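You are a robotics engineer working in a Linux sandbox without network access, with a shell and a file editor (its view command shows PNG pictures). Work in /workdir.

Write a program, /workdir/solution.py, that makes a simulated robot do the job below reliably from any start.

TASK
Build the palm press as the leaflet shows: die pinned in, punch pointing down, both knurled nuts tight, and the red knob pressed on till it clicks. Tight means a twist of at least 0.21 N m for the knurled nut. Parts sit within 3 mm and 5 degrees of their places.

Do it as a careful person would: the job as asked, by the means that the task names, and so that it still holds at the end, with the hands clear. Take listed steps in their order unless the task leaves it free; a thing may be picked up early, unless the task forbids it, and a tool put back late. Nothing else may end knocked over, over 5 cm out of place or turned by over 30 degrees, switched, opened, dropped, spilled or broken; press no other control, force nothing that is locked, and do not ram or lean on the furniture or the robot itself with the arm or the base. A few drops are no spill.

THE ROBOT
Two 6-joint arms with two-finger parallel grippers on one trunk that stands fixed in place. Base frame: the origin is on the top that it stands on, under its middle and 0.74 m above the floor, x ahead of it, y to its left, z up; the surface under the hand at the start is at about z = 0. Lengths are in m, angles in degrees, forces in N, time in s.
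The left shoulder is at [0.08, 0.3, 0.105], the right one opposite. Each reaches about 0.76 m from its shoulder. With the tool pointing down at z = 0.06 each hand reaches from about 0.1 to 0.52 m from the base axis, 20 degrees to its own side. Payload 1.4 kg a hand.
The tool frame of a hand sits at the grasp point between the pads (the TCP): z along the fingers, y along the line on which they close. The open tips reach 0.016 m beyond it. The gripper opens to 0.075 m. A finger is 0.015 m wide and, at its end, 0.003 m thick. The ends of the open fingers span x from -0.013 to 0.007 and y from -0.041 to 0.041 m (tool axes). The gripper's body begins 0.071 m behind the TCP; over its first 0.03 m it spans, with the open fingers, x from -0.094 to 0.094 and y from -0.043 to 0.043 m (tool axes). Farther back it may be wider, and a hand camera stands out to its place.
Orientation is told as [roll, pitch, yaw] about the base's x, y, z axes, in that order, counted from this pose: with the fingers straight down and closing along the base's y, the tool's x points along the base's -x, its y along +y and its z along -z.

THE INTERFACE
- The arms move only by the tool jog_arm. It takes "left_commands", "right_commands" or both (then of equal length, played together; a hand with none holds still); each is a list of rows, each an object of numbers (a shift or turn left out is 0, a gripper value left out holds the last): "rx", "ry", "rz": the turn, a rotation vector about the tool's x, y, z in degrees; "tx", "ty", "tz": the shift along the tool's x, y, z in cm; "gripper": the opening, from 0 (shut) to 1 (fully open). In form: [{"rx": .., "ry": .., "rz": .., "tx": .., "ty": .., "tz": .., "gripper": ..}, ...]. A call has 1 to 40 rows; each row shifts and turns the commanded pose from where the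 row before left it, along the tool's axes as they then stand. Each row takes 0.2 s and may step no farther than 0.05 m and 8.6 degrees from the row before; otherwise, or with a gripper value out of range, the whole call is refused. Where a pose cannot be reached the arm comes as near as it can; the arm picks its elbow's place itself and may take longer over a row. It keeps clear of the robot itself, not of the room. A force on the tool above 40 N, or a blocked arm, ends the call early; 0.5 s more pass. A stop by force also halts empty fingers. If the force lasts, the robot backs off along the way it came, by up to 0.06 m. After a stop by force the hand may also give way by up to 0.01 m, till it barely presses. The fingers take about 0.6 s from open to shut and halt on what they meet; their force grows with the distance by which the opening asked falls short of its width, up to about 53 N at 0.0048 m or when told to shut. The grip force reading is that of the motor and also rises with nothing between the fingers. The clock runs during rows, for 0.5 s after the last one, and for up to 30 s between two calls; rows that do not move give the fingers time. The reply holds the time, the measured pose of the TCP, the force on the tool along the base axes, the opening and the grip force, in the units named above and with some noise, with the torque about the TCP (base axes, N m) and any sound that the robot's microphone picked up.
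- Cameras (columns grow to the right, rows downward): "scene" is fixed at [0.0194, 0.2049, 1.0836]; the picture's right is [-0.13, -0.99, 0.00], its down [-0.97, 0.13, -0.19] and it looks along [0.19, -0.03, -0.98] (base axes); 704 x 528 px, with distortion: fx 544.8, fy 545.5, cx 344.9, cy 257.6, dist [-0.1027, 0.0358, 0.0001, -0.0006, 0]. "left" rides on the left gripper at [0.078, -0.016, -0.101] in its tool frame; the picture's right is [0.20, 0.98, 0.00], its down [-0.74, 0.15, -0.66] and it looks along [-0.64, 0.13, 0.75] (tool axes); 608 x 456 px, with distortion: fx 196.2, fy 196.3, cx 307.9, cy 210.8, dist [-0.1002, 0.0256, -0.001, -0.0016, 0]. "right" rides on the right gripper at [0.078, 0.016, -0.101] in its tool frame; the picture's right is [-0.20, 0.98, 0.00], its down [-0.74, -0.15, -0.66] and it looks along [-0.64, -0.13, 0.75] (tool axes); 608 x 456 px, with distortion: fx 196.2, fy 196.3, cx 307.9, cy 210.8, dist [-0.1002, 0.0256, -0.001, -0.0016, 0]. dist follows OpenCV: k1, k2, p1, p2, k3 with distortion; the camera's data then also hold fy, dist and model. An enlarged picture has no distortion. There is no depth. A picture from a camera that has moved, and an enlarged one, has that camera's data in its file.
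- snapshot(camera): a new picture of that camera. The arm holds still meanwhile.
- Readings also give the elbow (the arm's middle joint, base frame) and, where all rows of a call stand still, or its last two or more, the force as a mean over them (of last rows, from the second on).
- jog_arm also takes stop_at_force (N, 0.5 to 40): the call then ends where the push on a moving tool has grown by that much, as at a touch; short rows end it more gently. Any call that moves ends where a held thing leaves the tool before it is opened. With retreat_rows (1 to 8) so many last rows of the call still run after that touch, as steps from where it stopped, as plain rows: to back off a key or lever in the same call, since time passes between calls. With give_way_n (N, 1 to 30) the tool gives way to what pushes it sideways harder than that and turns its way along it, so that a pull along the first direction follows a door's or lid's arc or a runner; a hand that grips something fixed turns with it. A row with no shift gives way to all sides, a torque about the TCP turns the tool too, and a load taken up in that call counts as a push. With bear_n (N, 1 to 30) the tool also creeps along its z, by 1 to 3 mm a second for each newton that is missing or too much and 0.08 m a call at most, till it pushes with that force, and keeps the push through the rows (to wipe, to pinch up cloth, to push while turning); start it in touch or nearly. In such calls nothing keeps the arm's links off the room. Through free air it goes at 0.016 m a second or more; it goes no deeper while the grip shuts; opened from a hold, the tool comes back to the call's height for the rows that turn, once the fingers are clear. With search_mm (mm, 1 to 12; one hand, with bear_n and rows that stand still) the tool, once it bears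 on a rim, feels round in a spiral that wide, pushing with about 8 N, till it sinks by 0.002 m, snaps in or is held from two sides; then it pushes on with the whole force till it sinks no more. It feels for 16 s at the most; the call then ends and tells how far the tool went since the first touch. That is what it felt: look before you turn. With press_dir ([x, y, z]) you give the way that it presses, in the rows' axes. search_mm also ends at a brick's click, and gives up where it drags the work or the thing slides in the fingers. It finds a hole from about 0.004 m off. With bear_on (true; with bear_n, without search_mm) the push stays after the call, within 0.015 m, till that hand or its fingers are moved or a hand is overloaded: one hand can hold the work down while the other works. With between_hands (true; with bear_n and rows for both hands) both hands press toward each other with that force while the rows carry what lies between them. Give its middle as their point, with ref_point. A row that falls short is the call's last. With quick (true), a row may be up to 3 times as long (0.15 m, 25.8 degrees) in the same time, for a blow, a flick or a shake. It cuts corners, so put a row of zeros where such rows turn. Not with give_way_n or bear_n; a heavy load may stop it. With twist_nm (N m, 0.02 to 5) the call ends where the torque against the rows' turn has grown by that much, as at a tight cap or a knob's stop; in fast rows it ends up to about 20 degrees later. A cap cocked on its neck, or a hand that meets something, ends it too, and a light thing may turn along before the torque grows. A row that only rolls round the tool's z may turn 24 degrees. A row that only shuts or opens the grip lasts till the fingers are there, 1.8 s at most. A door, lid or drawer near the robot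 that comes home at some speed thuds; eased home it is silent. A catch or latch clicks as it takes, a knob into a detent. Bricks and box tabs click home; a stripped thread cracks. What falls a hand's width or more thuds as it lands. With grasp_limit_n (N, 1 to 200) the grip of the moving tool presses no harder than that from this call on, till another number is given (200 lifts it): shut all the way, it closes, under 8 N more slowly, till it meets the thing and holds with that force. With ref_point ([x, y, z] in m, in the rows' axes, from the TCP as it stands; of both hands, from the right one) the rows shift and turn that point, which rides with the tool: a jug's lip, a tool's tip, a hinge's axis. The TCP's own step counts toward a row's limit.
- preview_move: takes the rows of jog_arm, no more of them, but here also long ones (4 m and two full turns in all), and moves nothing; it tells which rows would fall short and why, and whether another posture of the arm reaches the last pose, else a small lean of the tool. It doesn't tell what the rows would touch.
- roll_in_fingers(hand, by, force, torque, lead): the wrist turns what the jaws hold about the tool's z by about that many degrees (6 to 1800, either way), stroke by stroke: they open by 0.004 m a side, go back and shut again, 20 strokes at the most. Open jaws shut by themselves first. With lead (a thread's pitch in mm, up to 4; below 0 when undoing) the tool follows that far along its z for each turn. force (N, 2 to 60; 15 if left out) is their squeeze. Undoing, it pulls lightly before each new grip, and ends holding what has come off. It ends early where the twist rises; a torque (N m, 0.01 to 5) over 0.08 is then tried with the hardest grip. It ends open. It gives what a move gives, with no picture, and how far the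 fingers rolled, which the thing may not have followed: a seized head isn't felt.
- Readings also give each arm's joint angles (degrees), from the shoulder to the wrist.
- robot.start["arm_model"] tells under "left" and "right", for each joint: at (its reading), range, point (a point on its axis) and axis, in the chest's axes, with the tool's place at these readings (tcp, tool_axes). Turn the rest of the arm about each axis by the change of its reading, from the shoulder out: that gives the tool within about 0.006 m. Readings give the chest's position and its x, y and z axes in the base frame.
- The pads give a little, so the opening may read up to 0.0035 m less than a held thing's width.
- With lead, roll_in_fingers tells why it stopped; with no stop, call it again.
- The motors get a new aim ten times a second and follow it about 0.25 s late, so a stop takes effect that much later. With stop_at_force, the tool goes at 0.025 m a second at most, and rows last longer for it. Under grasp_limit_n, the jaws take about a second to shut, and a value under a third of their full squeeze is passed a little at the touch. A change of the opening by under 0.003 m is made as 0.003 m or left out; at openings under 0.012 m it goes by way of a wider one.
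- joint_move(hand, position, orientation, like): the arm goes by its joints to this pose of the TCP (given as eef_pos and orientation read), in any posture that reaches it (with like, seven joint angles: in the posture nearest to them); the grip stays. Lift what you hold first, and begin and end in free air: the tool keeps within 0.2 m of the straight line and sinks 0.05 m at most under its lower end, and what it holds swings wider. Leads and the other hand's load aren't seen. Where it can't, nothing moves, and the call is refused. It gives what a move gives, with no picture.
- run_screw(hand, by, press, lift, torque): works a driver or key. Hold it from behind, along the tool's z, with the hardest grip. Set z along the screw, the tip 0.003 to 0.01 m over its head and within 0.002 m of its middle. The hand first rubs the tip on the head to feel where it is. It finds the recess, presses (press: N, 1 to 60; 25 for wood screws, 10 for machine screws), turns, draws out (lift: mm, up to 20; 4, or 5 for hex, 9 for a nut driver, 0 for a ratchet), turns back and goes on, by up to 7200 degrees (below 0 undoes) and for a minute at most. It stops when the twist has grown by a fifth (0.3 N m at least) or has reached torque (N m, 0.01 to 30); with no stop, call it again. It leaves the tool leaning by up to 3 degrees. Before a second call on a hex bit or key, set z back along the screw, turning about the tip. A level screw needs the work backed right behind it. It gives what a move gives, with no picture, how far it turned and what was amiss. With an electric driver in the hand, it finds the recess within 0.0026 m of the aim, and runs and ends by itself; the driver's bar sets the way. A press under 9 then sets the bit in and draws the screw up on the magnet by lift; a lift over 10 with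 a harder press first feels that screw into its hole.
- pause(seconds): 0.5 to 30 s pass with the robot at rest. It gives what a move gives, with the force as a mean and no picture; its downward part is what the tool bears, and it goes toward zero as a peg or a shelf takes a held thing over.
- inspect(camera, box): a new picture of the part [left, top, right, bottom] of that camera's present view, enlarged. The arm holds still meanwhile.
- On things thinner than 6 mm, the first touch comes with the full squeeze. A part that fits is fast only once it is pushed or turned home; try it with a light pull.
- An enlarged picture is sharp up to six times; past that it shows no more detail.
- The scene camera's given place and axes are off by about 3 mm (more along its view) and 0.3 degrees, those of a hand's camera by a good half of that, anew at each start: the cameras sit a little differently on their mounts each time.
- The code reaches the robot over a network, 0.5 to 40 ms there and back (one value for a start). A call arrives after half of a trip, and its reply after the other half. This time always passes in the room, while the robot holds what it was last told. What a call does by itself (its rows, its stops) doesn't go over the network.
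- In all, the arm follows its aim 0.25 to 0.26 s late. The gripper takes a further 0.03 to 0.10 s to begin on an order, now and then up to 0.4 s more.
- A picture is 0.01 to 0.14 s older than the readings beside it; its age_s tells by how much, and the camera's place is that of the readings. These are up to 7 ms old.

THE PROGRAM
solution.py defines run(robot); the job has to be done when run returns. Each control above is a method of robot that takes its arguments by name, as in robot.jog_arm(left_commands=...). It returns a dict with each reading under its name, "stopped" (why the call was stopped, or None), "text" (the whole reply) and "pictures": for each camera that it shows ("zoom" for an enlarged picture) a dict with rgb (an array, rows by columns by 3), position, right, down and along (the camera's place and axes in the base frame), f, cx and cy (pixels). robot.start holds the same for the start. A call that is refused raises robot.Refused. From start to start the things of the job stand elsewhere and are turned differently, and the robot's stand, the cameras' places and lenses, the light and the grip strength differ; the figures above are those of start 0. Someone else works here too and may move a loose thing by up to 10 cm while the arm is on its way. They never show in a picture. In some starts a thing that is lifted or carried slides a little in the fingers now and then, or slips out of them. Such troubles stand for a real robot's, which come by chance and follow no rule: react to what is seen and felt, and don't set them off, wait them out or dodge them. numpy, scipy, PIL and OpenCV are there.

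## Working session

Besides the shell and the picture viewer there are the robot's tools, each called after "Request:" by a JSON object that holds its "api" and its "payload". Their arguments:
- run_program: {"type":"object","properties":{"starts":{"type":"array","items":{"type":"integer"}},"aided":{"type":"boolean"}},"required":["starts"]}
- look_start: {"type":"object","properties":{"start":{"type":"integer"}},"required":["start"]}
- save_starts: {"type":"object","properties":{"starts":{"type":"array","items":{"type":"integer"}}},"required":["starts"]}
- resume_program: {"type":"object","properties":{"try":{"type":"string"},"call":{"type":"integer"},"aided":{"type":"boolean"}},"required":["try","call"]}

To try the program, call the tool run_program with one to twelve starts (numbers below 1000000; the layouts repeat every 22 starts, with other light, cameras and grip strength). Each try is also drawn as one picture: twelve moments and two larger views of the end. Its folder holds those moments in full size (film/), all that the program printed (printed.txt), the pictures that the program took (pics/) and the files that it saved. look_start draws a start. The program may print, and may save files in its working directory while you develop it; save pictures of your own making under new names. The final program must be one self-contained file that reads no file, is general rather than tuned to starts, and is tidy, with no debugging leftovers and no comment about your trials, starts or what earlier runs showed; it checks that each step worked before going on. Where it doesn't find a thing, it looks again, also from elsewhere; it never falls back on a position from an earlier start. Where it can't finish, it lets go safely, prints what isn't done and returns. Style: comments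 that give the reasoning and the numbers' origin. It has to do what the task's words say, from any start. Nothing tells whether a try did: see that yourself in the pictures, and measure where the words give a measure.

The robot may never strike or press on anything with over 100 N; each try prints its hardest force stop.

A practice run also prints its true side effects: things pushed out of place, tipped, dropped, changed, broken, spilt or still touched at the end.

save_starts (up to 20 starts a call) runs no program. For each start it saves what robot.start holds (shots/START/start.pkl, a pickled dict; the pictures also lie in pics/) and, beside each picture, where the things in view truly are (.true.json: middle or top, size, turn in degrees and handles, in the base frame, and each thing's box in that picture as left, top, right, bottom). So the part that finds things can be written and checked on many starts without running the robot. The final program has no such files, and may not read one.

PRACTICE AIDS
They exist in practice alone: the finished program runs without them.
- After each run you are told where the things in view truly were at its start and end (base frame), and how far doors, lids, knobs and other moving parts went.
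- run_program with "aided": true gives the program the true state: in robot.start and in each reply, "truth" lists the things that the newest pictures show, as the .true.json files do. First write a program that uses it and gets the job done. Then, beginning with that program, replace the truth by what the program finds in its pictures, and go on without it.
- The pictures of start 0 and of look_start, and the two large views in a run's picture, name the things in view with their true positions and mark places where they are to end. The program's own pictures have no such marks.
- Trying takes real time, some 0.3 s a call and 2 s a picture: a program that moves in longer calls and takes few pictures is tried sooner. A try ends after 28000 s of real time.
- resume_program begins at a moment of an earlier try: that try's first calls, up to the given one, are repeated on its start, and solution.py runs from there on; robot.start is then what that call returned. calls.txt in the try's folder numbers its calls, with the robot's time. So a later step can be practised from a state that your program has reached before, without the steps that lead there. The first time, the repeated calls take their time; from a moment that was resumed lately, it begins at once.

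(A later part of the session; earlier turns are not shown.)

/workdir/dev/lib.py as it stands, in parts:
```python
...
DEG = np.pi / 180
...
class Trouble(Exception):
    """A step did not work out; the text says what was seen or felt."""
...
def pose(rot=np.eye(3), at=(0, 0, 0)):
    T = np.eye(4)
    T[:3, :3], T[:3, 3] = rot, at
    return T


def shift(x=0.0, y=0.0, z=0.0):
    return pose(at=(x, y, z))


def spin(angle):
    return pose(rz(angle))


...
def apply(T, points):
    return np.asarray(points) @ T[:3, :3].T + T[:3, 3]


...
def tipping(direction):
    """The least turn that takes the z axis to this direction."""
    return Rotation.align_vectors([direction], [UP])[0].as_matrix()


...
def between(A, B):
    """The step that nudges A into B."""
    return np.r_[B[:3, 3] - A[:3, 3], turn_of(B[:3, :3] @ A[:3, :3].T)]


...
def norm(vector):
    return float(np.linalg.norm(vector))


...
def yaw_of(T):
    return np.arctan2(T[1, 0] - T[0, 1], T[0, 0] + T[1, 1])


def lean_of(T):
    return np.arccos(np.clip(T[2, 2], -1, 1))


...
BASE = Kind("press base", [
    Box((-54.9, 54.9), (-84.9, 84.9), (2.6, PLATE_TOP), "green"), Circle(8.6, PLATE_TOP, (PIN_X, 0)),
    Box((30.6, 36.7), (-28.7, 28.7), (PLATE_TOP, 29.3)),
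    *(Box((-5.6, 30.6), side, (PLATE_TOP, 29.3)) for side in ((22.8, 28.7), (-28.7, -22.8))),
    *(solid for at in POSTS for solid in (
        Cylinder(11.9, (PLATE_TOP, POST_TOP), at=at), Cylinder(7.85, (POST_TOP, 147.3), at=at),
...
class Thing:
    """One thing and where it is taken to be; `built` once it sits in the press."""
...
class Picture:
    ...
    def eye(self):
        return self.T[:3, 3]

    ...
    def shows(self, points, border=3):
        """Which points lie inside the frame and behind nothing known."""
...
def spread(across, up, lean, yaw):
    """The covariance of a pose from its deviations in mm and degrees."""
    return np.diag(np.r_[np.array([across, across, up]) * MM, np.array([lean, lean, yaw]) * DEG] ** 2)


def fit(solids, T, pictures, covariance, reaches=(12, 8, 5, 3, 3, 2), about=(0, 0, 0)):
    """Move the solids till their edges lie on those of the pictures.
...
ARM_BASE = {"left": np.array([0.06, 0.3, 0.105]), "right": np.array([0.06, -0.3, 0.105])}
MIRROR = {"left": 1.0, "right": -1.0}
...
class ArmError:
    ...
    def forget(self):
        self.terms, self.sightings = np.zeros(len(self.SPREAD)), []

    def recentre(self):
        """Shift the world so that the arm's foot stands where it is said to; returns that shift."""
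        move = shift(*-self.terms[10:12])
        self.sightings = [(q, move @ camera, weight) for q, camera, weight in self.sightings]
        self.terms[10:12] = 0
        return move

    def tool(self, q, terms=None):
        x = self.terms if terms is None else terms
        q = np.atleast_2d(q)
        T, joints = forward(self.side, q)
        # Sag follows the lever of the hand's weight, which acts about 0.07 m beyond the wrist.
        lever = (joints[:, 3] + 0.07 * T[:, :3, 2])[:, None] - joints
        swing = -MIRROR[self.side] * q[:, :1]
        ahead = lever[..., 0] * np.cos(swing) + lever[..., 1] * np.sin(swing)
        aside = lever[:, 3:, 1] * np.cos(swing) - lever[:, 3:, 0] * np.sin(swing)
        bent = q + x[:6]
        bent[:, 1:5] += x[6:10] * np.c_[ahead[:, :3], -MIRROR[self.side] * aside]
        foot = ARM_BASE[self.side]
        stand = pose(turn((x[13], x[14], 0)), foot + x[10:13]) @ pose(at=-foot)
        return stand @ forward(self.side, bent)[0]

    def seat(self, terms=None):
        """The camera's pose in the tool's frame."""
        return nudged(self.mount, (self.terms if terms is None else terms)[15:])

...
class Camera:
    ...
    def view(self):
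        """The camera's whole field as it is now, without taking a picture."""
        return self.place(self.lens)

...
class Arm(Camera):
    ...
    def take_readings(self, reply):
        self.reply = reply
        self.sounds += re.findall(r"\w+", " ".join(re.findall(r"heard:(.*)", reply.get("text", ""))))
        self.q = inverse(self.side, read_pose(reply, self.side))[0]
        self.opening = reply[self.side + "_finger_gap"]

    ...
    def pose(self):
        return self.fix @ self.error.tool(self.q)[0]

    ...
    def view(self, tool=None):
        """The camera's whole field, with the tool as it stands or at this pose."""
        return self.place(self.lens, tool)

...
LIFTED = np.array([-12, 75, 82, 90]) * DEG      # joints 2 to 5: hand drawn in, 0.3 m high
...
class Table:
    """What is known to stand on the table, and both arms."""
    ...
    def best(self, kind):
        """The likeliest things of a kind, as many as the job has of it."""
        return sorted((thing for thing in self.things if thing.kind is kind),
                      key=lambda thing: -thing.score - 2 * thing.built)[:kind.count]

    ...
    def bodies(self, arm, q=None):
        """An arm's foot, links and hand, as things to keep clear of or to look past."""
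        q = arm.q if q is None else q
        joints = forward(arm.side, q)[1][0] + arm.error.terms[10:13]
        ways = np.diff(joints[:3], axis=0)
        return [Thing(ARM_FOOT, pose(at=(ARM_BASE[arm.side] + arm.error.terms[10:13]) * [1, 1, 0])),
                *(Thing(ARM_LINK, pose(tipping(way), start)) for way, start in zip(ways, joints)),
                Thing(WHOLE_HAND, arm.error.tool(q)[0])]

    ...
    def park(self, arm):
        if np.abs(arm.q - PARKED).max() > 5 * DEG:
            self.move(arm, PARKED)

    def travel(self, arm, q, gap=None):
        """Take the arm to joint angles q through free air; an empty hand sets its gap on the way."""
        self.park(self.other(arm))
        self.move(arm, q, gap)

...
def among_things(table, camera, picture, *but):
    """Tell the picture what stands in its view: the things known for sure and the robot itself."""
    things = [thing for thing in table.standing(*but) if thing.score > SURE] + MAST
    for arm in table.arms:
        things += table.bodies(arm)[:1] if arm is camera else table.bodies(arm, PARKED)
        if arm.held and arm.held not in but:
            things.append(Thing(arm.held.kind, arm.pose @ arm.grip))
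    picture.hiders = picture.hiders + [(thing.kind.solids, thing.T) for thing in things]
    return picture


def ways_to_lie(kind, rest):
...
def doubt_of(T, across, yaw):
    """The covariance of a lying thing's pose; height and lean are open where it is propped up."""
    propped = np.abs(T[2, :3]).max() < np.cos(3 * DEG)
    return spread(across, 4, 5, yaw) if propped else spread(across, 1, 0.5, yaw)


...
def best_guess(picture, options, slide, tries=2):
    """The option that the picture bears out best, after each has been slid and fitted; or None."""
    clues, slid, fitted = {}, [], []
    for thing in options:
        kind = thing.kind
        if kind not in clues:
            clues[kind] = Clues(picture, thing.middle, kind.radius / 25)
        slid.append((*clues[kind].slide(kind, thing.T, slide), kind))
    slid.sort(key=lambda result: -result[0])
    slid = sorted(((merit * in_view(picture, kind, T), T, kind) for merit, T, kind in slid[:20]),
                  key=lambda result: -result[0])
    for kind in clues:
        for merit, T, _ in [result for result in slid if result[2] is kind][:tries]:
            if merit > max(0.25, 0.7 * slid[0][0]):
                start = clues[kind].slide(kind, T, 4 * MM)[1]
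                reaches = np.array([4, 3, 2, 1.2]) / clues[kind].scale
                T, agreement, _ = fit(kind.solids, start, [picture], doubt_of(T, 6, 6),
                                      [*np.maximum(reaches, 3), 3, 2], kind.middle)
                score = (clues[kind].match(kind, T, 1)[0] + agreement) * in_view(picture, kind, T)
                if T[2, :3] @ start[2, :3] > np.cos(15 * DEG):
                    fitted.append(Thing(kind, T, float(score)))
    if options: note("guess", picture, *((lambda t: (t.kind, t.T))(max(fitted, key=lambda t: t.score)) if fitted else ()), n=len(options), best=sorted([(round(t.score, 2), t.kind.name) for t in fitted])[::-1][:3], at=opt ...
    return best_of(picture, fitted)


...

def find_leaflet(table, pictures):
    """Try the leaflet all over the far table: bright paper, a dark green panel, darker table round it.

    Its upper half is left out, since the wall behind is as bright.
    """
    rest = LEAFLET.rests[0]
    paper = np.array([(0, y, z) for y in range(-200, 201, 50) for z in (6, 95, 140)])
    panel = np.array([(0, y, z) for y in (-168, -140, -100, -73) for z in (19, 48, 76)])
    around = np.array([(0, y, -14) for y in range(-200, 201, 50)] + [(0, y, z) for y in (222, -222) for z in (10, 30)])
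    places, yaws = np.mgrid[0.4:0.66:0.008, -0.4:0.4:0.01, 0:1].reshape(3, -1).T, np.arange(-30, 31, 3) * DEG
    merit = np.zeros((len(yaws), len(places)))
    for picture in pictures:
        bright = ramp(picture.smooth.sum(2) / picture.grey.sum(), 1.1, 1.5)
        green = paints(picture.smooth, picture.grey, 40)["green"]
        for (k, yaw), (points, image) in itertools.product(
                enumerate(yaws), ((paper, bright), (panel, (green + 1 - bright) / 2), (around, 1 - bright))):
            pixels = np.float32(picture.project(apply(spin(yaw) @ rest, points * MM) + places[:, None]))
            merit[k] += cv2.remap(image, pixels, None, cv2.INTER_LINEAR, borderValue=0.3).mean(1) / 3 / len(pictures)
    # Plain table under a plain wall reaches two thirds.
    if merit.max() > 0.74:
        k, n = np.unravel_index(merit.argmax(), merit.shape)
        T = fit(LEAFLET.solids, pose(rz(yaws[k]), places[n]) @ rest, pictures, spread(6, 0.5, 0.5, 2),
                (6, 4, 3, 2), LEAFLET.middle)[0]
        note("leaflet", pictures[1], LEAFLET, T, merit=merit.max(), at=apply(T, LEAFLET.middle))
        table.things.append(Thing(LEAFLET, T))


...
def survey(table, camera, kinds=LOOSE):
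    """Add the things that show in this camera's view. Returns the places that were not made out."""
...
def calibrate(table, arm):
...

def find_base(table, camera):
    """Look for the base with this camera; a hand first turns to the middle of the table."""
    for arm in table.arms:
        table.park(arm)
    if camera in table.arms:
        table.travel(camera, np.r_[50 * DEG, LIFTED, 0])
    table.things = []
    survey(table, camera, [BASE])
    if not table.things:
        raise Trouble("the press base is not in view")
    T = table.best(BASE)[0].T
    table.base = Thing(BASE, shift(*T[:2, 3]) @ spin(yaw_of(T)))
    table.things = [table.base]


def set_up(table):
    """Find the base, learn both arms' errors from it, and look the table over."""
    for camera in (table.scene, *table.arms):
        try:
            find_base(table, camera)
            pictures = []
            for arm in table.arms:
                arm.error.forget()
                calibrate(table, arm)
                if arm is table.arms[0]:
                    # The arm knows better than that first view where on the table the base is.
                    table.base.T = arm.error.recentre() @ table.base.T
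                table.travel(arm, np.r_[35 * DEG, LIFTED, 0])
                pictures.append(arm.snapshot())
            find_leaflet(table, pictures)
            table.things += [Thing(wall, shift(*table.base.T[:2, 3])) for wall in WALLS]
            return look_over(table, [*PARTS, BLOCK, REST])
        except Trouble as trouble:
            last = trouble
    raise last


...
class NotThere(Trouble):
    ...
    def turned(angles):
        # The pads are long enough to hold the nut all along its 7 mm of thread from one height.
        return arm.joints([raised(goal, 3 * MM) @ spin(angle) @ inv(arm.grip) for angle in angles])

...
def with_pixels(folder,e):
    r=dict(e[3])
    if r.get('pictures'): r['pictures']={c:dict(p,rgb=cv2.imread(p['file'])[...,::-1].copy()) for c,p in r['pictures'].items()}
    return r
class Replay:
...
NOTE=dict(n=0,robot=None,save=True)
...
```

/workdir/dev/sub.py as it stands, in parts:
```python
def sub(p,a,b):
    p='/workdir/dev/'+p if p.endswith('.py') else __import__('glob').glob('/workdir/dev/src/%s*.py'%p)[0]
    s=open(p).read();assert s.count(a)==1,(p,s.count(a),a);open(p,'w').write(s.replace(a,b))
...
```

```bash
cd /workdir/dev; cat src/45_hand.py src/30_pictures.py
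```

```text
# ---------------------------------------------------------------- the hand's shape (tool frame)
# From the robot's description, with the wedge of the fingers measured in pictures of the hand.

TIP_DEPTH = 16 * MM


def finger(sign):
    """One finger, in two convex pieces, with its pad in the plane y = 0."""
    def piece(*profile):
        return Wedge([(x, sign * y, z) for x, z in profile
                      for y in (0, np.interp(z, (-48, 0, 16), (26, 8, 3)))])
    return [piece((7, 16), (-7, 16), (-46, -30), (-62, -48), (-62, -64), (7, -64), (7, -48)),
            piece((-46, -30), (-96, -52), (-96, -64), (-46, -64), (-46, -48))]


FINGERS = {sign: finger(sign) for sign in (1, -1)}
FINGER_SKIN = {sign: surface_points(pieces) for sign, pieces in FINGERS.items()}
HAND_BODY = [Box((-96, 8), (-43, 43), (-88, -64)), Box((-96, -70), (-15, 15), (-110, -88)),
             Cylinder(58, (-140, -88), at=(-44, 0))]


def camera_mount(side):
    y = -16 * MIRROR[side]
    return [Box((63, 96), (y - 14, y + 14), (-122, -88)),
            Wedge([(x, middle + dy, z + dz) for x, middle, z in ((-15, 0, -120), (78, y, -110))
                   for dy in (-5, 5) for dz in (-5, 5)])]


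BODY_SKIN = {side: surface_points(HAND_BODY + camera_mount(side), 7 * MM) for side in MIRROR}
LINK_RADIUS = 0.045


def hand_skin(side, gap):
    return np.vstack([FINGER_SKIN[sign] + [0, sign * gap / 2, 0] for sign in FINGERS]
                     + [BODY_SKIN[side]])


def link_points(joints):
    """Centres of the balls that stand for the upper arm, the forearm and the wrist."""
    share = np.linspace(0, 1, 7)[:, None]
    return np.concatenate([joints[:, k, None] + share * (joints[:, k + 1] - joints[:, k])[:, None]
                           for k in range(3)], axis=1)


# ---------------------------------------------------------------- cameras and arms

class Barred(Trouble):
    """The robot keeps the hand short of its aim, to stay clear of itself."""


class Camera:
    def __init__(self, robot, name):
        self.robot, self.name = robot, name
        self.lens = Picture(robot.start["pictures"][name])
        self.grey = table_colour(self.lens)

    def place(self, picture):
        """Give the picture the best known pose of the camera."""
        picture.grey, picture.hiders = self.grey, []
        return picture

    def view(self):
        """The camera's whole field as it is now, without taking a picture."""
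        return self.place(self.lens)

    def snapshot(self):
        return self.place(Picture(self.robot.snapshot(camera=self.name)["pictures"][self.name]))

    def enlarge(self, low, high):
        """The part of the field between two pixels, but enlarged no more than the sharp six times."""
        size = self.lens.size
        half = np.minimum(np.maximum((high - low) / 2, size / 12), size / 2)
        middle = np.clip((low + high) / 2, half, size - half)
        box = [int(v) for v in np.r_[middle - half, middle + half]]
        return self.place(Picture(self.robot.inspect(camera=self.name, box=box)["pictures"]["zoom"]))

    def look(self, points, border=8):
        """An enlarged picture of these points and `border` pixels round them."""
        pixels = np.clip(self.view().project(points), 0, self.lens.size)
        return self.enlarge(pixels.min(0) - border, pixels.max(0) + border)


class Arm(Camera):
    """One arm with its hand and camera. Poses here are true poses, not readings."""

    def __init__(self, robot, side):
        super().__init__(robot, side)
        self.side, self.sounds, self.shunned = side, [], []
        self.held, self.grip, self.width = None, None, 0.0    # a part, its pose in the tool's frame
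        self.take_readings(robot.start)
        self.command = read_pose(robot.start, side)
        self.error = ArmError(side, inv(self.command) @ self.lens.read)
        self.fix = np.eye(4)    # what the last picture showed beyond self.error, good near here
        # Friction: a joint moves only once its command leads it by bias +- slack. These are
        # first guesses; both are learnt from each free move.
        self.bias, self.slack = np.zeros(6), np.array([0.3, 0.55, 0.45, 0.6, 0.45, 0.4]) * DEG

    def take_readings(self, reply):
        self.reply = reply
        self.sounds += re.findall(r"\w+", " ".join(re.findall(r"heard:(.*)", reply.get("text", ""))))
        self.q = inverse(self.side, read_pose(reply, self.side))[0]
        self.opening = reply[self.side + "_finger_gap"]

    @property
    def pose(self):
        return self.fix @ self.error.tool(self.q)[0]

    @property
    def load(self):
        """Points of the held part, in the tool's frame."""
        return None if self.held is None else apply(self.grip, self.held.kind.skin)

    @property
    def holding(self):
        """The pads give, so the opening reads up to 3.5 mm less than the part's width."""
        return -5 * MM < self.opening - self.width < 2 * MM

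    def lifting(self, q, force):
        """How far the commands have to lead the joints q to lift the held part with this force."""
        heights = (forward(self.side, q + 1e-4 * np.eye(7, 6))[0] @ self.grip)[:, 2, 3]
        return force * (heights[:6] - heights[6]) / 1e-4 / STIFFNESS

    def bearing(self, q):
        """The lead that the held part's weight takes."""
        return self.lifting(q, self.held.kind.weight) if self.held else np.zeros(6)

    @property
    def lead(self):
        return inverse(self.side, self.command)[0] - self.q - self.bearing(self.q)

    @property
    def push(self):
        """How far below the hand it is commanded, less its sag; the arm gives about 0.85 N a mm."""
        unloaded = forward(self.side, self.q + self.bias + self.bearing(self.q))[0][0]
        return unloaded[2, 3] - self.command[2, 3]

    def height_over(self, T):
        """How far the held part is above the pose T."""
        return (self.pose @ self.grip)[2, 3] - T[2, 3]

    def joints(self, T):
        return self.error.joints(inv(self.fix) @ T)

    def view(self, tool=None):
        """The camera's whole field, with the tool as it stands or at this pose."""
        return self.place(self.lens, tool)

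    def place(self, picture, tool=None):
        tool = self.pose if tool is None else tool
        picture.T, picture.grey = tool @ self.error.seat(), self.grey
        picture.hiders = [(HAND_BODY, tool)] + [
            (pieces, tool @ shift(y=sign * (self.opening / 2 - MM))) for sign, pieces in FINGERS.items()]
        return picture

    def send(self, aims, gaps=None, **options):
        """Command these joint angles, one row each. Returns why the robot stopped, if it did."""
        rows, now = [], self.command
        aims = np.clip(aims, JOINT_LOW + 0.5 * DEG, JOINT_HIGH - 0.5 * DEG)
        for k, T in enumerate(forward(self.side, aims)[0]):
            step = inv(now) @ T
            pieces = int(max(norm(step[:3, 3]) / 0.048, norm(turn_of(step[:3, :3])) / (8.4 * DEG))) + 1
            for piece in range(pieces):
                goal = nudged(now, between(now, T) / (pieces - piece))
                step, now = inv(now) @ goal, goal
                numbers = np.r_[step[:3, 3] * 100, turn_of(step[:3, :3]) / DEG]
                row = dict(zip(("tx", "ty", "tz", "rx", "ry", "rz"), map(float, numbers)))
                if gaps is not None:
                    row["gripper"] = float(np.clip(gaps[k] / FULL_GAP, 0, 1))
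                rows.append((row, goal))
        for first in range(0, len(rows), 40):
            batch = rows[first:first + 40]
            self.take_readings(self.robot.jog_arm(
                **{self.side + "_commands": [row for row, _ in batch]}, **options))
            self.command = batch[-1][1]
            if why := self.reply["stopped"]:
                self.command = read_pose(self.reply, self.side)
                return why
            if "out of reach" in self.reply["text"]:
                self.go_slack()
                return "out of reach"
        return None

    def with_lead(self, path, free=True):
        """Commands that take the joints along `path` in spite of their friction."""
        q, lead, aims = self.q, self.lead, []
        for goal in path:
            way = np.where(np.abs(goal - q) > 0.04 * DEG, goal - q, 0)
            sense, beyond = np.sign(way), (lead - self.bias) * np.sign(way)
            # A joint that already pushes the right way keeps its lead, so that errors add up
            # till it moves. One that turns back takes up most of its slack, but not all.
            pushing = (beyond > 0.6 * self.slack) & ((np.abs(way) < 1.5 * DEG) | (not free))
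            taken_up = np.where(np.abs(way) < 0.5 * DEG, 0.6, 0.85) * self.slack
            lead = np.where((sense == 0) | pushing, lead, self.bias + sense * taken_up)
            q = q + way
            aims.append(q + lead + self.bearing(q))
        return np.array(aims)

    def follow(self, path, gaps=None, free=True):
        """Move through rows of joint angles; `free` says that the hand touches nothing."""
        path = np.atleast_2d(path)
        if joint_room(path).min() < 0:
            raise Trouble(f"the {self.side} arm cannot reach there")
        before = np.vstack([self.q, path])[max(0, len(path) - 3)]
        # The arm needs two still rows more than a call gives it to come fully to rest.
        rows = [*range(len(path)), -1, -1]
        why = self.send(self.with_lead(path, free)[rows], None if gaps is None else gaps[rows])
        if why:
            raise (Barred if why == "out of reach" else Trouble)(f"the {self.side} arm stopped: {why}")
        if free:
            moved = np.abs(self.q - before) > 0.25 * DEG
            sense = np.sign(self.q - before)
            surprise = np.where(moved, self.lead - self.bias - sense * self.slack, 0)
            surprise = np.clip(surprise, -DEG, DEG)
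            self.bias += 0.4 * surprise
            self.slack = np.clip(self.slack + 0.1 * sense * surprise, 0.1 * DEG, 1.5 * DEG)

    def line(self, T, step=12 * MM, gap=None, free=True):
        """Move the tool straight to T."""
        start = self.pose
        way = between(start, T)
        n = int(max(norm(way[:3]) / step, norm(way[3:]) / (5 * DEG))) + 1
        path = self.joints([nudged(start, way * (k + 1) / n) for k in range(n)])
        self.follow(path, None if gap is None else np.full(n, gap), free)

    def settle(self, T, within, points=((0, 0, 0),)):
        """Nudge the joints till these points of the tool lie within so much of their places.

        Friction leaves each nudge about 0.6 mm off at random, but the arm stays where it stops.
        An arm that is still 4 mm off after two nudges is up against something.
        """
        for nudge in range(8):
            off = np.linalg.norm((apply(self.pose, points) - apply(T, points)) * [1, 1, 0.6], axis=1).max()
            if off < within:
                return
            if off > 4 * MM and nudge >= 2 and np.abs(self.lead - self.bias).max() > 2 * DEG:
                raise Trouble(f"the {self.side} hand is held {off / MM:.0f} mm off its aim")
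            self.follow(self.joints(T))

    def set_gap(self, gap, speed=10 * MM):
        """Move the fingers by at most `speed` a row, with the arm still."""
        n = int(abs(gap - self.opening) / speed) + 1
        gaps = np.r_[np.linspace(self.opening, gap, n + 1)[1:], gap]
        self.send(np.tile(inverse(self.side, self.command), (n + 1, 1)), gaps)

    def go_slack(self):
        """Command the pose that the hand has: it stops pushing, and the command is known again."""
        self.command = read_pose(self.reply, self.side)
        # Right at the robot's own body this is refused; it is asked again once the hand is clear.
        with contextlib.suppress(self.robot.Refused):
            self.take_readings(self.robot.joint_move(
                hand=self.side, position=self.reply[self.side + "_eef_pos"],
                orientation=self.reply[self.side + "_orientation"],
                like=self.reply[self.side + "_joint angles"]))

    def feel_for_hole(self):
        """With the held part on a rim: the robot's spiral search, pressing straight down."""
        self.go_slack()
        self.take_readings(self.robot.jog_arm(
            **{self.side + "_commands": [{}] * 3}, bear_n=8, search_mm=4,
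            press_dir=[float(v) for v in -self.pose[2, :3]]))
        self.go_slack()


# ---------------------------------------------------------------- measuring in pictures

class Picture:
    """A picture, its lens, and the camera's pose T (x to the right, y down, z along the view)."""

    def __init__(self, data):
        self.rgb = data["rgb"]
        self.size = np.array(self.rgb.shape[1::-1])
        u, _, v = np.linalg.svd(np.array([data["right"], data["down"], data["along"]]).T)
        self.T = self.read = pose(u @ v, data["position"])
        self.focal = np.array([data["f"], data.get("fy", data["f"])])
        self.centre = np.array([data["cx"], data["cy"]])
        self.dist = np.array(data["dist"][:4]) if "dist" in data else np.zeros(4)
        self.smooth = cv2.GaussianBlur(self.rgb.astype(np.float32), (0, 0), 1.0)
        self.hiders = []    # (solids, pose) of whatever is known to stand in the view

    @property
    def eye(self):
        return self.T[:3, 3]

    def project(self, points):
        local = apply(inv(self.T), points)
        x, y = (local[..., k] / np.maximum(local[..., 2], 1e-3) for k in (0, 1))
        k1, k2, p1, p2 = self.dist
        r2 = np.minimum(x * x + y * y, 9.0)
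        k = 1 + k1 * r2 + k2 * r2 * r2
        return np.stack([x * k + 2 * p1 * x * y + p2 * (r2 + 2 * x * x),
                         y * k + p1 * (r2 + 2 * y * y) + 2 * p2 * x * y], -1) * self.focal + self.centre

    def rays(self, pixels):
        flat = (np.reshape(pixels, (-1, 1, 2)) - self.centre) / self.focal
        flat = cv2.undistortPoints(flat, np.eye(3), self.dist)[:, 0]
        return np.c_[flat, np.ones(len(flat))] @ self.T[:3, :3].T

    def on_level(self, pixels, z):
        """Where the pixels' rays meet the level z; far away if they never do."""
        rays = self.rays(pixels)
        return self.eye + rays * (z - self.eye[2]) / np.minimum(rays[:, 2:], -1e-3)

    def shows(self, points, border=3):
        """Which points lie inside the frame and behind nothing known."""
        pixels = self.project(points)
        shown = ((pixels > border) & (pixels < self.size - 1 - border)).all(1)
        shown &= (points - self.eye) @ self.T[:3, 2] > 0.01
        for solids, T in self.hiders:
            shown &= ~hidden(solids, T, self.eye, points)
        return shown


@functools.cache
def ball_round(*solids):
    """The middle of a ball that holds the solids, and its radius squared."""
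    corners = np.vstack([solid.corners for solid in solids])
    return corners.mean(0), 1.05 * ((corners - corners.mean(0)) ** 2).sum(1).max()


def hidden(solids, T, eye, points):
    # Only rays that pass through the ball round the solids need a closer test.
    middle, square = ball_round(*solids)
    way, rays = apply(T, middle) - eye, points - eye
    hid = (rays @ way) ** 2 > (way @ way - square) * np.einsum("ij,ij->i", rays, rays)
    if hid.any():
        back = inv(T)
        eye, points = apply(back, eye), apply(back, points[hid])
        hid[hid] = np.any([solid.hides(eye, points) for solid in solids], axis=0)
    return hid


def outline(solids, T, picture, spacing=4, only=None):
    """Points every few pixels along the edges in view (or `only` some solids'), their pixels and normals."""
    eye = apply(inv(T), picture.eye)
    drawn = [solid.outline(eye, spacing * norm(eye - solid.corners.mean(0)) / picture.focal[0])
             for solid in only or solids if solid.edges]
    points = apply(T, np.vstack([p for p, _ in drawn]))
    along = np.vstack([t for _, t in drawn]) @ T[:3, :3].T
    shown = picture.shows(points) & ~hidden(solids, T, picture.eye, points)
    points, along = points[shown], along[shown]
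    pixels = picture.project(points)
    run = picture.project(points + 0.1 * MM * along) - pixels
    run /= np.linalg.norm(run, axis=1, keepdims=True) + 1e-12
    return points, pixels, np.c_[-run[:, 1], run[:, 0]]


def find_edges(picture, pixels, normals, reach):
    """Along each normal: how far off the likeliest change of colour lies, and how sharp it is."""
    steps = np.arange(-reach - 1, reach + 1.01, 0.5)
    across = (pixels[:, None] + steps[:, None] * normals[:, None]).astype(np.float32)
    aside = (normals[:, None, ::-1] * [1, -1]).astype(np.float32)
    colour = sum(cv2.remap(picture.smooth, across + np.float32(k) * aside, None, cv2.INTER_CUBIC,
                           borderMode=cv2.BORDER_REPLICATE) for k in (-1.5, 0, 1.5)) / 3
    slope, steps = np.linalg.norm(colour[:, 2:] - colour[:, :-2], axis=2), steps[1:-1]
    before, here, after = slope[:, :-2], slope[:, 1:-1], slope[:, 2:]
    nearness = np.exp(-0.5 * (steps[1:-1] / (0.7 * reach)) ** 2)
    merit = np.where((here >= before) & (here > after), np.sqrt(here) * nearness, 0)
    best = np.arange(len(merit)), merit.argmax(1)
    a, b, c = before[best], here[best], after[best]
    offset = steps[1:-1][best[1]] + 0.25 * (a - c) / np.minimum(a - 2 * b + c, -1e-6)
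    return offset, np.where(merit[best] > 0, b, 0)


def evidence(solids, T, picture):
    """How far the edges found beat chance (0.4), summed over the solids as standard scores.

    So a pose that explains more of the picture wins, and small telling features have their say.
    """
    total = 0.0
    for solid in solids:
        _, pixels, normals = outline(solids, T, picture, only=[solid]) if solid.edges else ((), (), ())
        if len(pixels):
            offset, sharp = find_edges(picture, pixels, normals, 3)
            total += (np.mean((np.abs(offset) < 1.5) & (sharp > 3)) - 0.4) * np.sqrt(len(pixels))
    return total


def spread(across, up, lean, yaw):
    """The covariance of a pose from its deviations in mm and degrees."""
    return np.diag(np.r_[np.array([across, across, up]) * MM, np.array([lean, lean, yaw]) * DEG] ** 2)


def fit(solids, T, pictures, covariance, reaches=(12, 8, 5, 3, 3, 2), about=(0, 0, 0)):
    """Move the solids till their edges lie on those of the pictures.

    The search narrows through `reaches` (pixels), and the pose is held to T by `covariance`,
    which counts from the point `about` of the solids' frame. Returns the pose, the share of
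    edge points that agree within a pixel, and the new covariance.
    """
    start, prior, agreement = T @ pose(at=about), np.linalg.inv(covariance), 0.0
    now, information = start, prior
    for reach in reaches:
        rows, offsets, sharpness = [], [], []
        for picture in pictures:
            points, pixels, normals = outline(solids, now @ pose(at=-np.array(about)), picture)
            if len(points):
                pull = np.stack([((picture.project(points + 1e-5 * axis) - pixels) * normals).sum(1)
                                 for axis in np.eye(3)], axis=1) / 1e-5
                rows.append(np.c_[pull, np.cross(points - now[:3, 3], pull)])
                offset, sharp = find_edges(picture, pixels, normals, reach)
                offsets.append(offset)
                sharpness.append(sharp)
        if sum(map(len, rows)) < 10:
            return T, 0.0, covariance
        J, offset, sharp = np.vstack(rows), np.concatenate(offsets), np.concatenate(sharpness)
        step, gone = np.zeros(6), between(start, now)
        for scale in np.array([0.6, 0.4, 0.25, 0.25]) * reach:
            # Faint and stray edges count less. Neighbouring points err alike, so each one is
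            # taken as good to 2 pixels only.
            weight = np.clip((sharp - 1.5) / 5, 0, 1) / (1 + ((offset - J @ step) / scale) ** 2) ** 2 / 4
            information = (J.T * weight) @ J + prior
            step = np.linalg.solve(information, (J.T * weight) @ offset - prior @ gone)
        now = nudged(now, step)
        agreement = np.mean((np.abs(offset - J @ step) < 1) & (sharp > 3))
    return now @ pose(at=-np.array(about)), agreement, np.linalg.inv(information)
```

```bash
cd /workdir/dev; cat src/10_geometry.py; sed -n 268,315p src/70_handling.py; cat tl.sh
```

```text
import contextlib
import functools
import itertools
import re

import cv2
import numpy as np
from scipy.ndimage import percentile_filter
from scipy.optimize import least_squares
from scipy.spatial import ConvexHull
from scipy.spatial.transform import Rotation

MM = 0.001
DEG = np.pi / 180
UP = np.array([0.0, 0.0, 1.0])


class Trouble(Exception):
    """A step did not work out; the text says what was seen or felt."""


# ---------------------------------------------------------------- rigid poses

def pose(rot=np.eye(3), at=(0, 0, 0)):
    T = np.eye(4)
    T[:3, :3], T[:3, 3] = rot, at
    return T


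def shift(x=0.0, y=0.0, z=0.0):
    return pose(at=(x, y, z))


def spin(angle):
    return pose(rz(angle))


def inv(T):
    return pose(T[:3, :3].T, -T[:3, :3].T @ T[:3, 3])


def apply(T, points):
    return np.asarray(points) @ T[:3, :3].T + T[:3, 3]


def turn(vector):
    return cv2.Rodrigues(np.array(vector, float))[0]


def turn_of(rot):
    return Rotation.from_matrix(rot).as_rotvec()


def rx(angle):
    return turn((angle, 0, 0))


def ry(angle):
    return turn((0, angle, 0))


def rz(angle):
    return turn((0, 0, angle))


def tipping(direction):
    """The least turn that takes the z axis to this direction."""
    return Rotation.align_vectors([direction], [UP])[0].as_matrix()


def nudged(T, step):
    """T shifted by step[:3] and turned about its own origin by step[3:], both in world axes."""
    return pose(turn(step[3:]) @ T[:3, :3], T[:3, 3] + step[:3])


def between(A, B):
    """The step that nudges A into B."""
    return np.r_[B[:3, 3] - A[:3, 3], turn_of(B[:3, :3] @ A[:3, :3].T)]


def raised(T, height):
    return shift(z=height) @ T


def norm(vector):
    return float(np.linalg.norm(vector))


def wrap(angle):
    return (angle + np.pi) % (2 * np.pi) - np.pi


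def yaw_of(T):
    return np.arctan2(T[1, 0] - T[0, 1], T[0, 0] + T[1, 1])


def lean_of(T):
    return np.arccos(np.clip(T[2, 2], -1, 1))


FINGERS_DOWN = np.diag([-1.0, 1.0, -1.0])


def hand(at, heading, tilt):
    """A tool pose: its camera faces `heading`, and the fingers lean that way by `tilt`."""
    return pose(rz(heading) @ ry(-tilt) @ FINGERS_DOWN, at)


def heading_of(T):
    return np.arctan2(-T[0, 1], T[1, 1])


def tilt_of(T):
    return np.arctan2(-T[2, 0], -T[2, 2])

# ---------------------------------------------------------------- picking up

class NotThere(Trouble):
    """A thing is not where it was taken to be."""

    def __init__(self, text, thing):
        super().__init__(text)
        self.thing = thing


def lookalikes(table, kind, T):
    """What a part seen from afar may turn out to be."""
    middle = apply(T, kind.middle)
    there = shift(*middle[:2], table.floor(middle))
    if kind in (COLLAR, SPRING) and abs(T[2, 2]) > 0.9:
        # From straight above the two look alike; a view from close by shows their heights.
        return [Thing(twin, there) for twin in (COLLAR, SPRING)]
    if kind is RAM and lean_of(T) > 5 * DEG:
        # The plate shows from afar, but hardly on which side its dark punch is.
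        return [Thing(RAM, there @ spin(heading_of(T) + yaw) @ rest) for rest in RAM.rests for yaw in (0, np.pi)]
    if kind in table.astray:
        return [Thing(kind, there @ way) for rest in kind.rests for way in ways_to_lie(kind, rest)]
    return []


def measure_lying(table, arm, thing, covariance, slide):
    """Measure a part from the hand that is about to take it; returns the new covariance."""
    kind = thing.kind
    picture = among_things(table, arm, arm.look(thing.corners, 6 + slide / MM), thing)
    merit, T = Clues(picture, thing.middle, kind.radius / 25).slide(kind, thing.T, slide)
    T, agreement, covariance = max(
        (fit(kind.solids, start, [picture], covariance, (10, 7, 5, 3, 3, 2), kind.middle) for start in (T, thing.T)),
        key=lambda result: result[1])
    keep_lying(picture, kind, T)
    note("lying", picture, kind, T, merit=merit, ag=agreement, moved=between(thing.T, T), at=apply(T, kind.middle))
    if slide > 10 * MM and (others := lookalikes(table, kind, T)):
        best = best_guess(picture, [Thing(kind, T), *others], 10 * MM, 13)
        if best and best.score > LIKELY and (best.kind is not kind or all(
                (best.T @ alike)[:3, 2] @ T[:3, 2] < 0.98 for alike in kind.alike)):
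            thing.kind, thing.T, thing.score = best.kind, best.T, best.score
            raise Trouble(f"from close by it is a {best.kind.name} that leans {lean_of(best.T) / DEG:.0f} degrees")
    if merit + agreement < 0.85:
        raise NotThere(f"the {kind.name} is not where it was seen", thing)
    thing.T = T
    return covariance


def fit_held(picture, kind, T, tool):
#!/bin/bash
# tl.sh RUN from to : log lines between two call numbers
awk -v a=$2 -v b=$3 '$1>=a && $1<=b' /workdir/runs/$1/log.txt | grep -v "${4:-guess#}" | awk '{k=$2;sub(/#.*/,"",k); if(k=="base"&&$1==p)next; p=(k=="base")?$1:-1; print}' | cut -c1-${5:-200}
```

```bash
cd /workdir/dev; grep -n "\.learn(\|recentre" src/*.py; cat > o_b2.py <<'E'
from lib import *
R=Replay('/workdir/runs/036_start132');NOTE['robot']=R
tb=Table(R)
for arm in tb.arms:
  res=[]
  for sw in range(-10,61,10):
    for roll in range(-110,111,20):
        q=np.r_[sw*DEG,LIFTED,roll*DEG];T=arm.error.tool(q)[0];v=among_things(tb,arm,arm.view(T))
        m=[];st=[]
        for x in (.2,.33):
            for y in (-.15,0,.12):
                P=apply(shift(x,y),BASE.skin);m.append(v.shows(P,20).mean());st.append(norm((np.array([x,y,0])-v.eye)[:2])/v.eye[2])
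        res.append((round(min(m),2),round(np.mean(m),2),sw,roll,np.round(T[:3,3],2).tolist(),round(max(st),2)))
  for r in sorted(res)[::-1][:8]: print(arm.side,r)
E
python3 o_b2.py
```

```text
src/40_arm.py:93:    def recentre(self):
src/60_survey.py:33:        arm.error.learn(arm.q, camera, covariance)
src/60_survey.py:90:                    table.base.T = arm.error.recentre() @ table.base.T
left (np.float64(0.95), np.float64(0.98), 60, 50, [0.17, 0.05, 0.31], np.float64(0.96))
left (np.float64(0.87), np.float64(0.93), -10, -70, [0.33, 0.39, 0.32], np.float64(1.57))
left (np.float64(0.77), np.float64(0.95), 60, 70, [0.17, 0.04, 0.32], np.float64(0.84))
left (np.float64(0.77), np.float64(0.94), 60, 30, [0.17, 0.06, 0.31], np.float64(1.06))
left (np.float64(0.75), np.float64(0.93), 10, -50, [0.33, 0.29, 0.31], np.float64(1.41))
left (np.float64(0.74), np.float64(0.91), 40, -90, [0.31, 0.14, 0.33], np.float64(1.02))
left (np.float64(0.72), np.float64(0.93), 50, -110, [0.29, 0.09, 0.34], np.float64(0.81))
left (np.float64(0.72), np.float64(0.91), 20, -50, [0.33, 0.24, 0.31], np.float64(1.33))
right (np.float64(0.93), np.float64(0.98), 60, 50, [0.17, -0.05, 0.31], np.float64(0.91))
right (np.float64(0.84), np.float64(0.93), -10, -70, [0.33, -0.39, 0.32], np.float64(1.49))
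right (np.float64(0.73), np.float64(0.94), 50, -110, [0.29, -0.09, 0.34], np.float64(0.75))
right (np.float64(0.69), np.float64(0.92), 60, 30, [0.17, -0.06, 0.31], np.float64(0.99))
right (np.float64(0.68), np.float64(0.89), 40, -90, [0.31, -0.14, 0.33], np.float64(0.95))
right (np.float64(0.67), np.float64(0.9), 10, -50, [0.33, -0.29, 0.31], np.float64(1.33))
right (np.float64(0.62), np.float64(0.89), 50, 50, [0.21, -0.07, 0.31], np.float64(0.84))
right (np.float64(0.6), np.float64(0.88), 50, 110, [0.23, -0.04, 0.34], np.float64(0.49))
```

```bash
cd /workdir/dev; cat > e17.py <<'E'
from sub import *
between('40','    def recentre(self):','    def tool(self, q',
'''    @property
    def foot(self):
        return ARM_BASE[self.side] + self.terms[10:13]

    def move_world(self, move):
        """Tell all that was learnt in a world frame that is shifted and turned on the table."""
        self.sightings = [(q, move @ camera, weight) for q, camera, weight in self.sightings]
        self.terms[0] -= MIRROR[self.side] * yaw_of(move)
        self.terms[10:13] = apply(move, self.foot) - ARM_BASE[self.side]
        self.terms[13:15] = move[:2, :2] @ self.terms[13:15]

''')
sub('50','pose(at=(ARM_BASE[arm.side] + arm.error.terms[10:13]) * [1, 1, 0])','shift(*arm.error.foot[:2])')
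sub('30','''        self.hiders = []    # (solids, pose) of whatever is known to stand in the view
''','''        self.hiders = []    # (solids, pose) of whatever is known to stand in the view
        self.rough = False  # whether T may be several degrees off
''')
sub('45','''        picture.T, picture.grey = tool @ self.error.seat(), self.grey
''','''        picture.T, picture.grey, picture.rough = tool @ self.error.seat(), self.grey, not self.error.sightings
''')
sub('55','''                T, agreement, _ = fit(kind.solids, start, [picture], doubt_of(T, 6, 6),
                                      [*np.maximum(reaches, 3), 3, 2], kind.middle)
''','''                doubt = spread(15, 15, 5, 6) if picture.rough else doubt_of(T, 6, 6)
                T, agreement, _ = fit(kind.solids, start, [picture], doubt,
                                      [*np.maximum(reaches, 3), 3, 2], kind.middle)
''')
between('60','def find_base(table, camera):','def set_up(table):',
'''def find_base(table, camera):
    """Look for the base with this camera; a hand first goes high up in front of the mast."""
    for arm in table.arms:
        table.park(arm)
        arm.error.forget()
    table.things, table.base = [], None
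    if camera in table.arms:
        table.travel(camera, np.r_[60 * DEG, LIFTED, 50 * DEG])
    survey(table, camera, [BASE])
    if not table.things:
        raise Trouble("the press base is not in view")
    T, view = table.best(BASE)[0].T, camera.view()
    if view.rough:
        # The base stands level, so its seeming lean is the camera's own.
        T = pose(at=view.eye) @ pose(tipping(T[:3, 2]).T) @ pose(at=-view.eye) @ T
    table.base = Thing(BASE, shift(*T[:2, 3]) @ spin(yaw_of(T)))
    table.things = [table.base]


def square_up(table):
    """Move the world so that the feet of the arms learnt so far stand where they are said to.

    The arms know better than the first view where on the table the base is, and how it is turned.
    """
    learnt = [arm.error for arm in table.arms if arm.error.sightings]
    seen, said = np.array([error.foot for error in learnt]), np.array([ARM_BASE[error.side] for error in learnt])
    move = shift(*said.mean(0)[:2]) @ spin(np.arctan2(*(seen[0] - seen[-1])[:2])) @ shift(*-seen.mean(0)[:2])
    table.base.T = move @ table.base.T
    for error in learnt:
        error.move_world(move)


''')
between('60','            pictures = []\n','            find_leaflet',
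'''            for arm in table.arms:
                calibrate(table, arm)
                square_up(table)
            pictures = []
            for arm in table.arms[::-1]:
                table.travel(arm, np.r_[35 * DEG, LIFTED, 0])
                pictures.append(arm.snapshot())
''')
E
python3 e17.py; python3 build.py; sed -n 60,125p src/60_survey.py
cat > o_b3.py <<'E'
from lib import *
R=Replay('/workdir/runs/036_start132');NOTE['robot']=R;NOTE['save']=False
import lib
tb=Table(R)
log=R.log
class F:
    Refused=Exception
    def __init__(s,ns): s.ns=list(ns)
    def snapshot(s,**k): return with_pixels(R.folder,log[s.ns.pop(0)])
    inspect=snapshot
for arm,n,ns in((tb.arms[0],4,[5,6,7]),(tb.arms[1],9,[10,11])):
    arm.take_readings(log[n][3]);arm.robot=F(ns);tb.things=[]
    try: survey(tb,arm,[BASE])
    except IndexError: pass
    for t in tb.things:
        T=t.T;view=arm.view();print(t.score,T[:3,3],lean_of(T)/DEG,yaw_of(T)/DEG)
        T = pose(at=view.eye) @ pose(tipping(T[:3, 2]).T) @ pose(at=-view.eye) @ T;print(T[:3,3]*1000,yaw_of(T)/DEG)
E
python3 o_b3.py
```

```text
    if learnt < 4:
        raise Trouble(f"the {arm.side} hand's camera does not make out the press base")


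def find_base(table, camera):
    """Look for the base with this camera; a hand first goes high up in front of the mast."""
    for arm in table.arms:
        table.park(arm)
        arm.error.forget()
    table.things, table.base = [], None
    if camera in table.arms:
        table.travel(camera, np.r_[60 * DEG, LIFTED, 50 * DEG])
    survey(table, camera, [BASE])
    if not table.things:
        raise Trouble("the press base is not in view")
    T, view = table.best(BASE)[0].T, camera.view()
    if view.rough:
        # The base stands level, so its seeming lean is the camera's own.
        T = pose(at=view.eye) @ pose(tipping(T[:3, 2]).T) @ pose(at=-view.eye) @ T
    table.base = Thing(BASE, shift(*T[:2, 3]) @ spin(yaw_of(T)))
    table.things = [table.base]


def square_up(table):
    """Move the world so that the feet of the arms learnt so far stand where they are said to.

    The arms know better than the first view where on the table the base is, and how it is turned.
    """
    learnt = [arm.error for arm in table.arms if arm.error.sightings]
    seen, said = np.array([error.foot for error in learnt]), np.array([ARM_BASE[error.side] for error in learnt])
    move = shift(*said.mean(0)[:2]) @ spin(np.arctan2(*(seen[0] - seen[-1])[:2])) @ shift(*-seen.mean(0)[:2])
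    table.base.T = move @ table.base.T
    for error in learnt:
        error.move_world(move)


def set_up(table):
    """Find the base, learn both arms' errors from it, and look the table over."""
    for camera in (table.scene, *table.arms):
        try:
            find_base(table, camera)
            for arm in table.arms:
                calibrate(table, arm)
                square_up(table)
            pictures = []
            for arm in table.arms[::-1]:
                table.travel(arm, np.r_[35 * DEG, LIFTED, 0])
                pictures.append(arm.snapshot())
            find_leaflet(table, pictures)
            table.things += [Thing(wall, shift(*table.base.T[:2, 3])) for wall in WALLS]
            return look_over(table, [*PARTS, BLOCK, REST])
        except Trouble as trouble:
            last = trouble
    raise last
0 guess press base n=30 best=[(1.53, 'press base'), (1.04, 'press base')] at=[309.01  37.69  75.3 ]
0 guess  n=4 best=[] at=[455.58  30.19  75.3 ]
1.5293223159653802 [0.29 0.06 0.01] 3.0519292959326827 -1.2964565042316323
[282.59  72.86   3.51] -1.2964565042316325
0 guess press base n=30 best=[(1.53, 'press base'), (0.84, 'press base')] at=[279.97  39.63  75.3 ]
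1.5346069094297048 [ 0.29  0.05 -0.02] 3.7438854554866103 0.567711375448167
[296.05  72.46  -1.6 ] 0.567711375448167
```

```bash
cd /workdir/dev; grep -n "TROUBLE\|state" ../runs/036_start113/log.txt | cut -c1-160 | sed -n 6,16p; grep -n "TROUBLE\|state" ../runs/036_start124/log.txt | cut -c1-160 | sed -n 1,20p
```

```text
226:340 state  x=(5,)
259:402 state  x=(6,)
262:404 TROUBLE  why=the ram plate is not where it was seen
309:472 TROUBLE  why=from close by it is a ram plate that leans 91 degrees
337:509 TROUBLE  why=from close by it is a ram plate that leans 90 degrees
374:555 TROUBLE  why=from close by it is a ram plate that leans 90 degrees
433:641 TROUBLE  why=from close by it is a ram plate that leans 90 degrees
483:710 TROUBLE  why=the ram plate is not where it was seen
571:836 state  x=(7,)
602:880 state  x=(8,)
631:917 state  x=(9,)
65:98 state  x=(0,)
93:145 state  x=(1,)
96:148 TROUBLE  why=the right arm stopped: out of reach
142:234 state  x=(2,)
177:280 state  x=(3,)
210:321 state  x=(4,)
243:375 state  x=(5,)
272:419 state  x=(6,)
277:421 TROUBLE  why=from close by it is a ram plate that leans 90 degrees
365:549 TROUBLE  why=from close by it is a ram plate that leans 90 degrees
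370:555 TROUBLE  why=from close by it is a ram plate that leans 90 degrees
415:621 TROUBLE  why=from close by it is a ram plate that leans 90 degrees
420:627 TROUBLE  why=from close by it is a ram plate that leans 65 degrees
422:631 TROUBLE  why=no grip brings the ram plate to its place
483:720 state  x=(7,)
517:772 state  x=(8,)
546:816 state  x=(9,)
568:853 state  x=(10,)
613:962 state  x=(11,)
633:984 TROUBLE  why=the right arm stopped: stopped in row 10 (right hand): the held thing left the tool; the commanded pose is now the measured one
```

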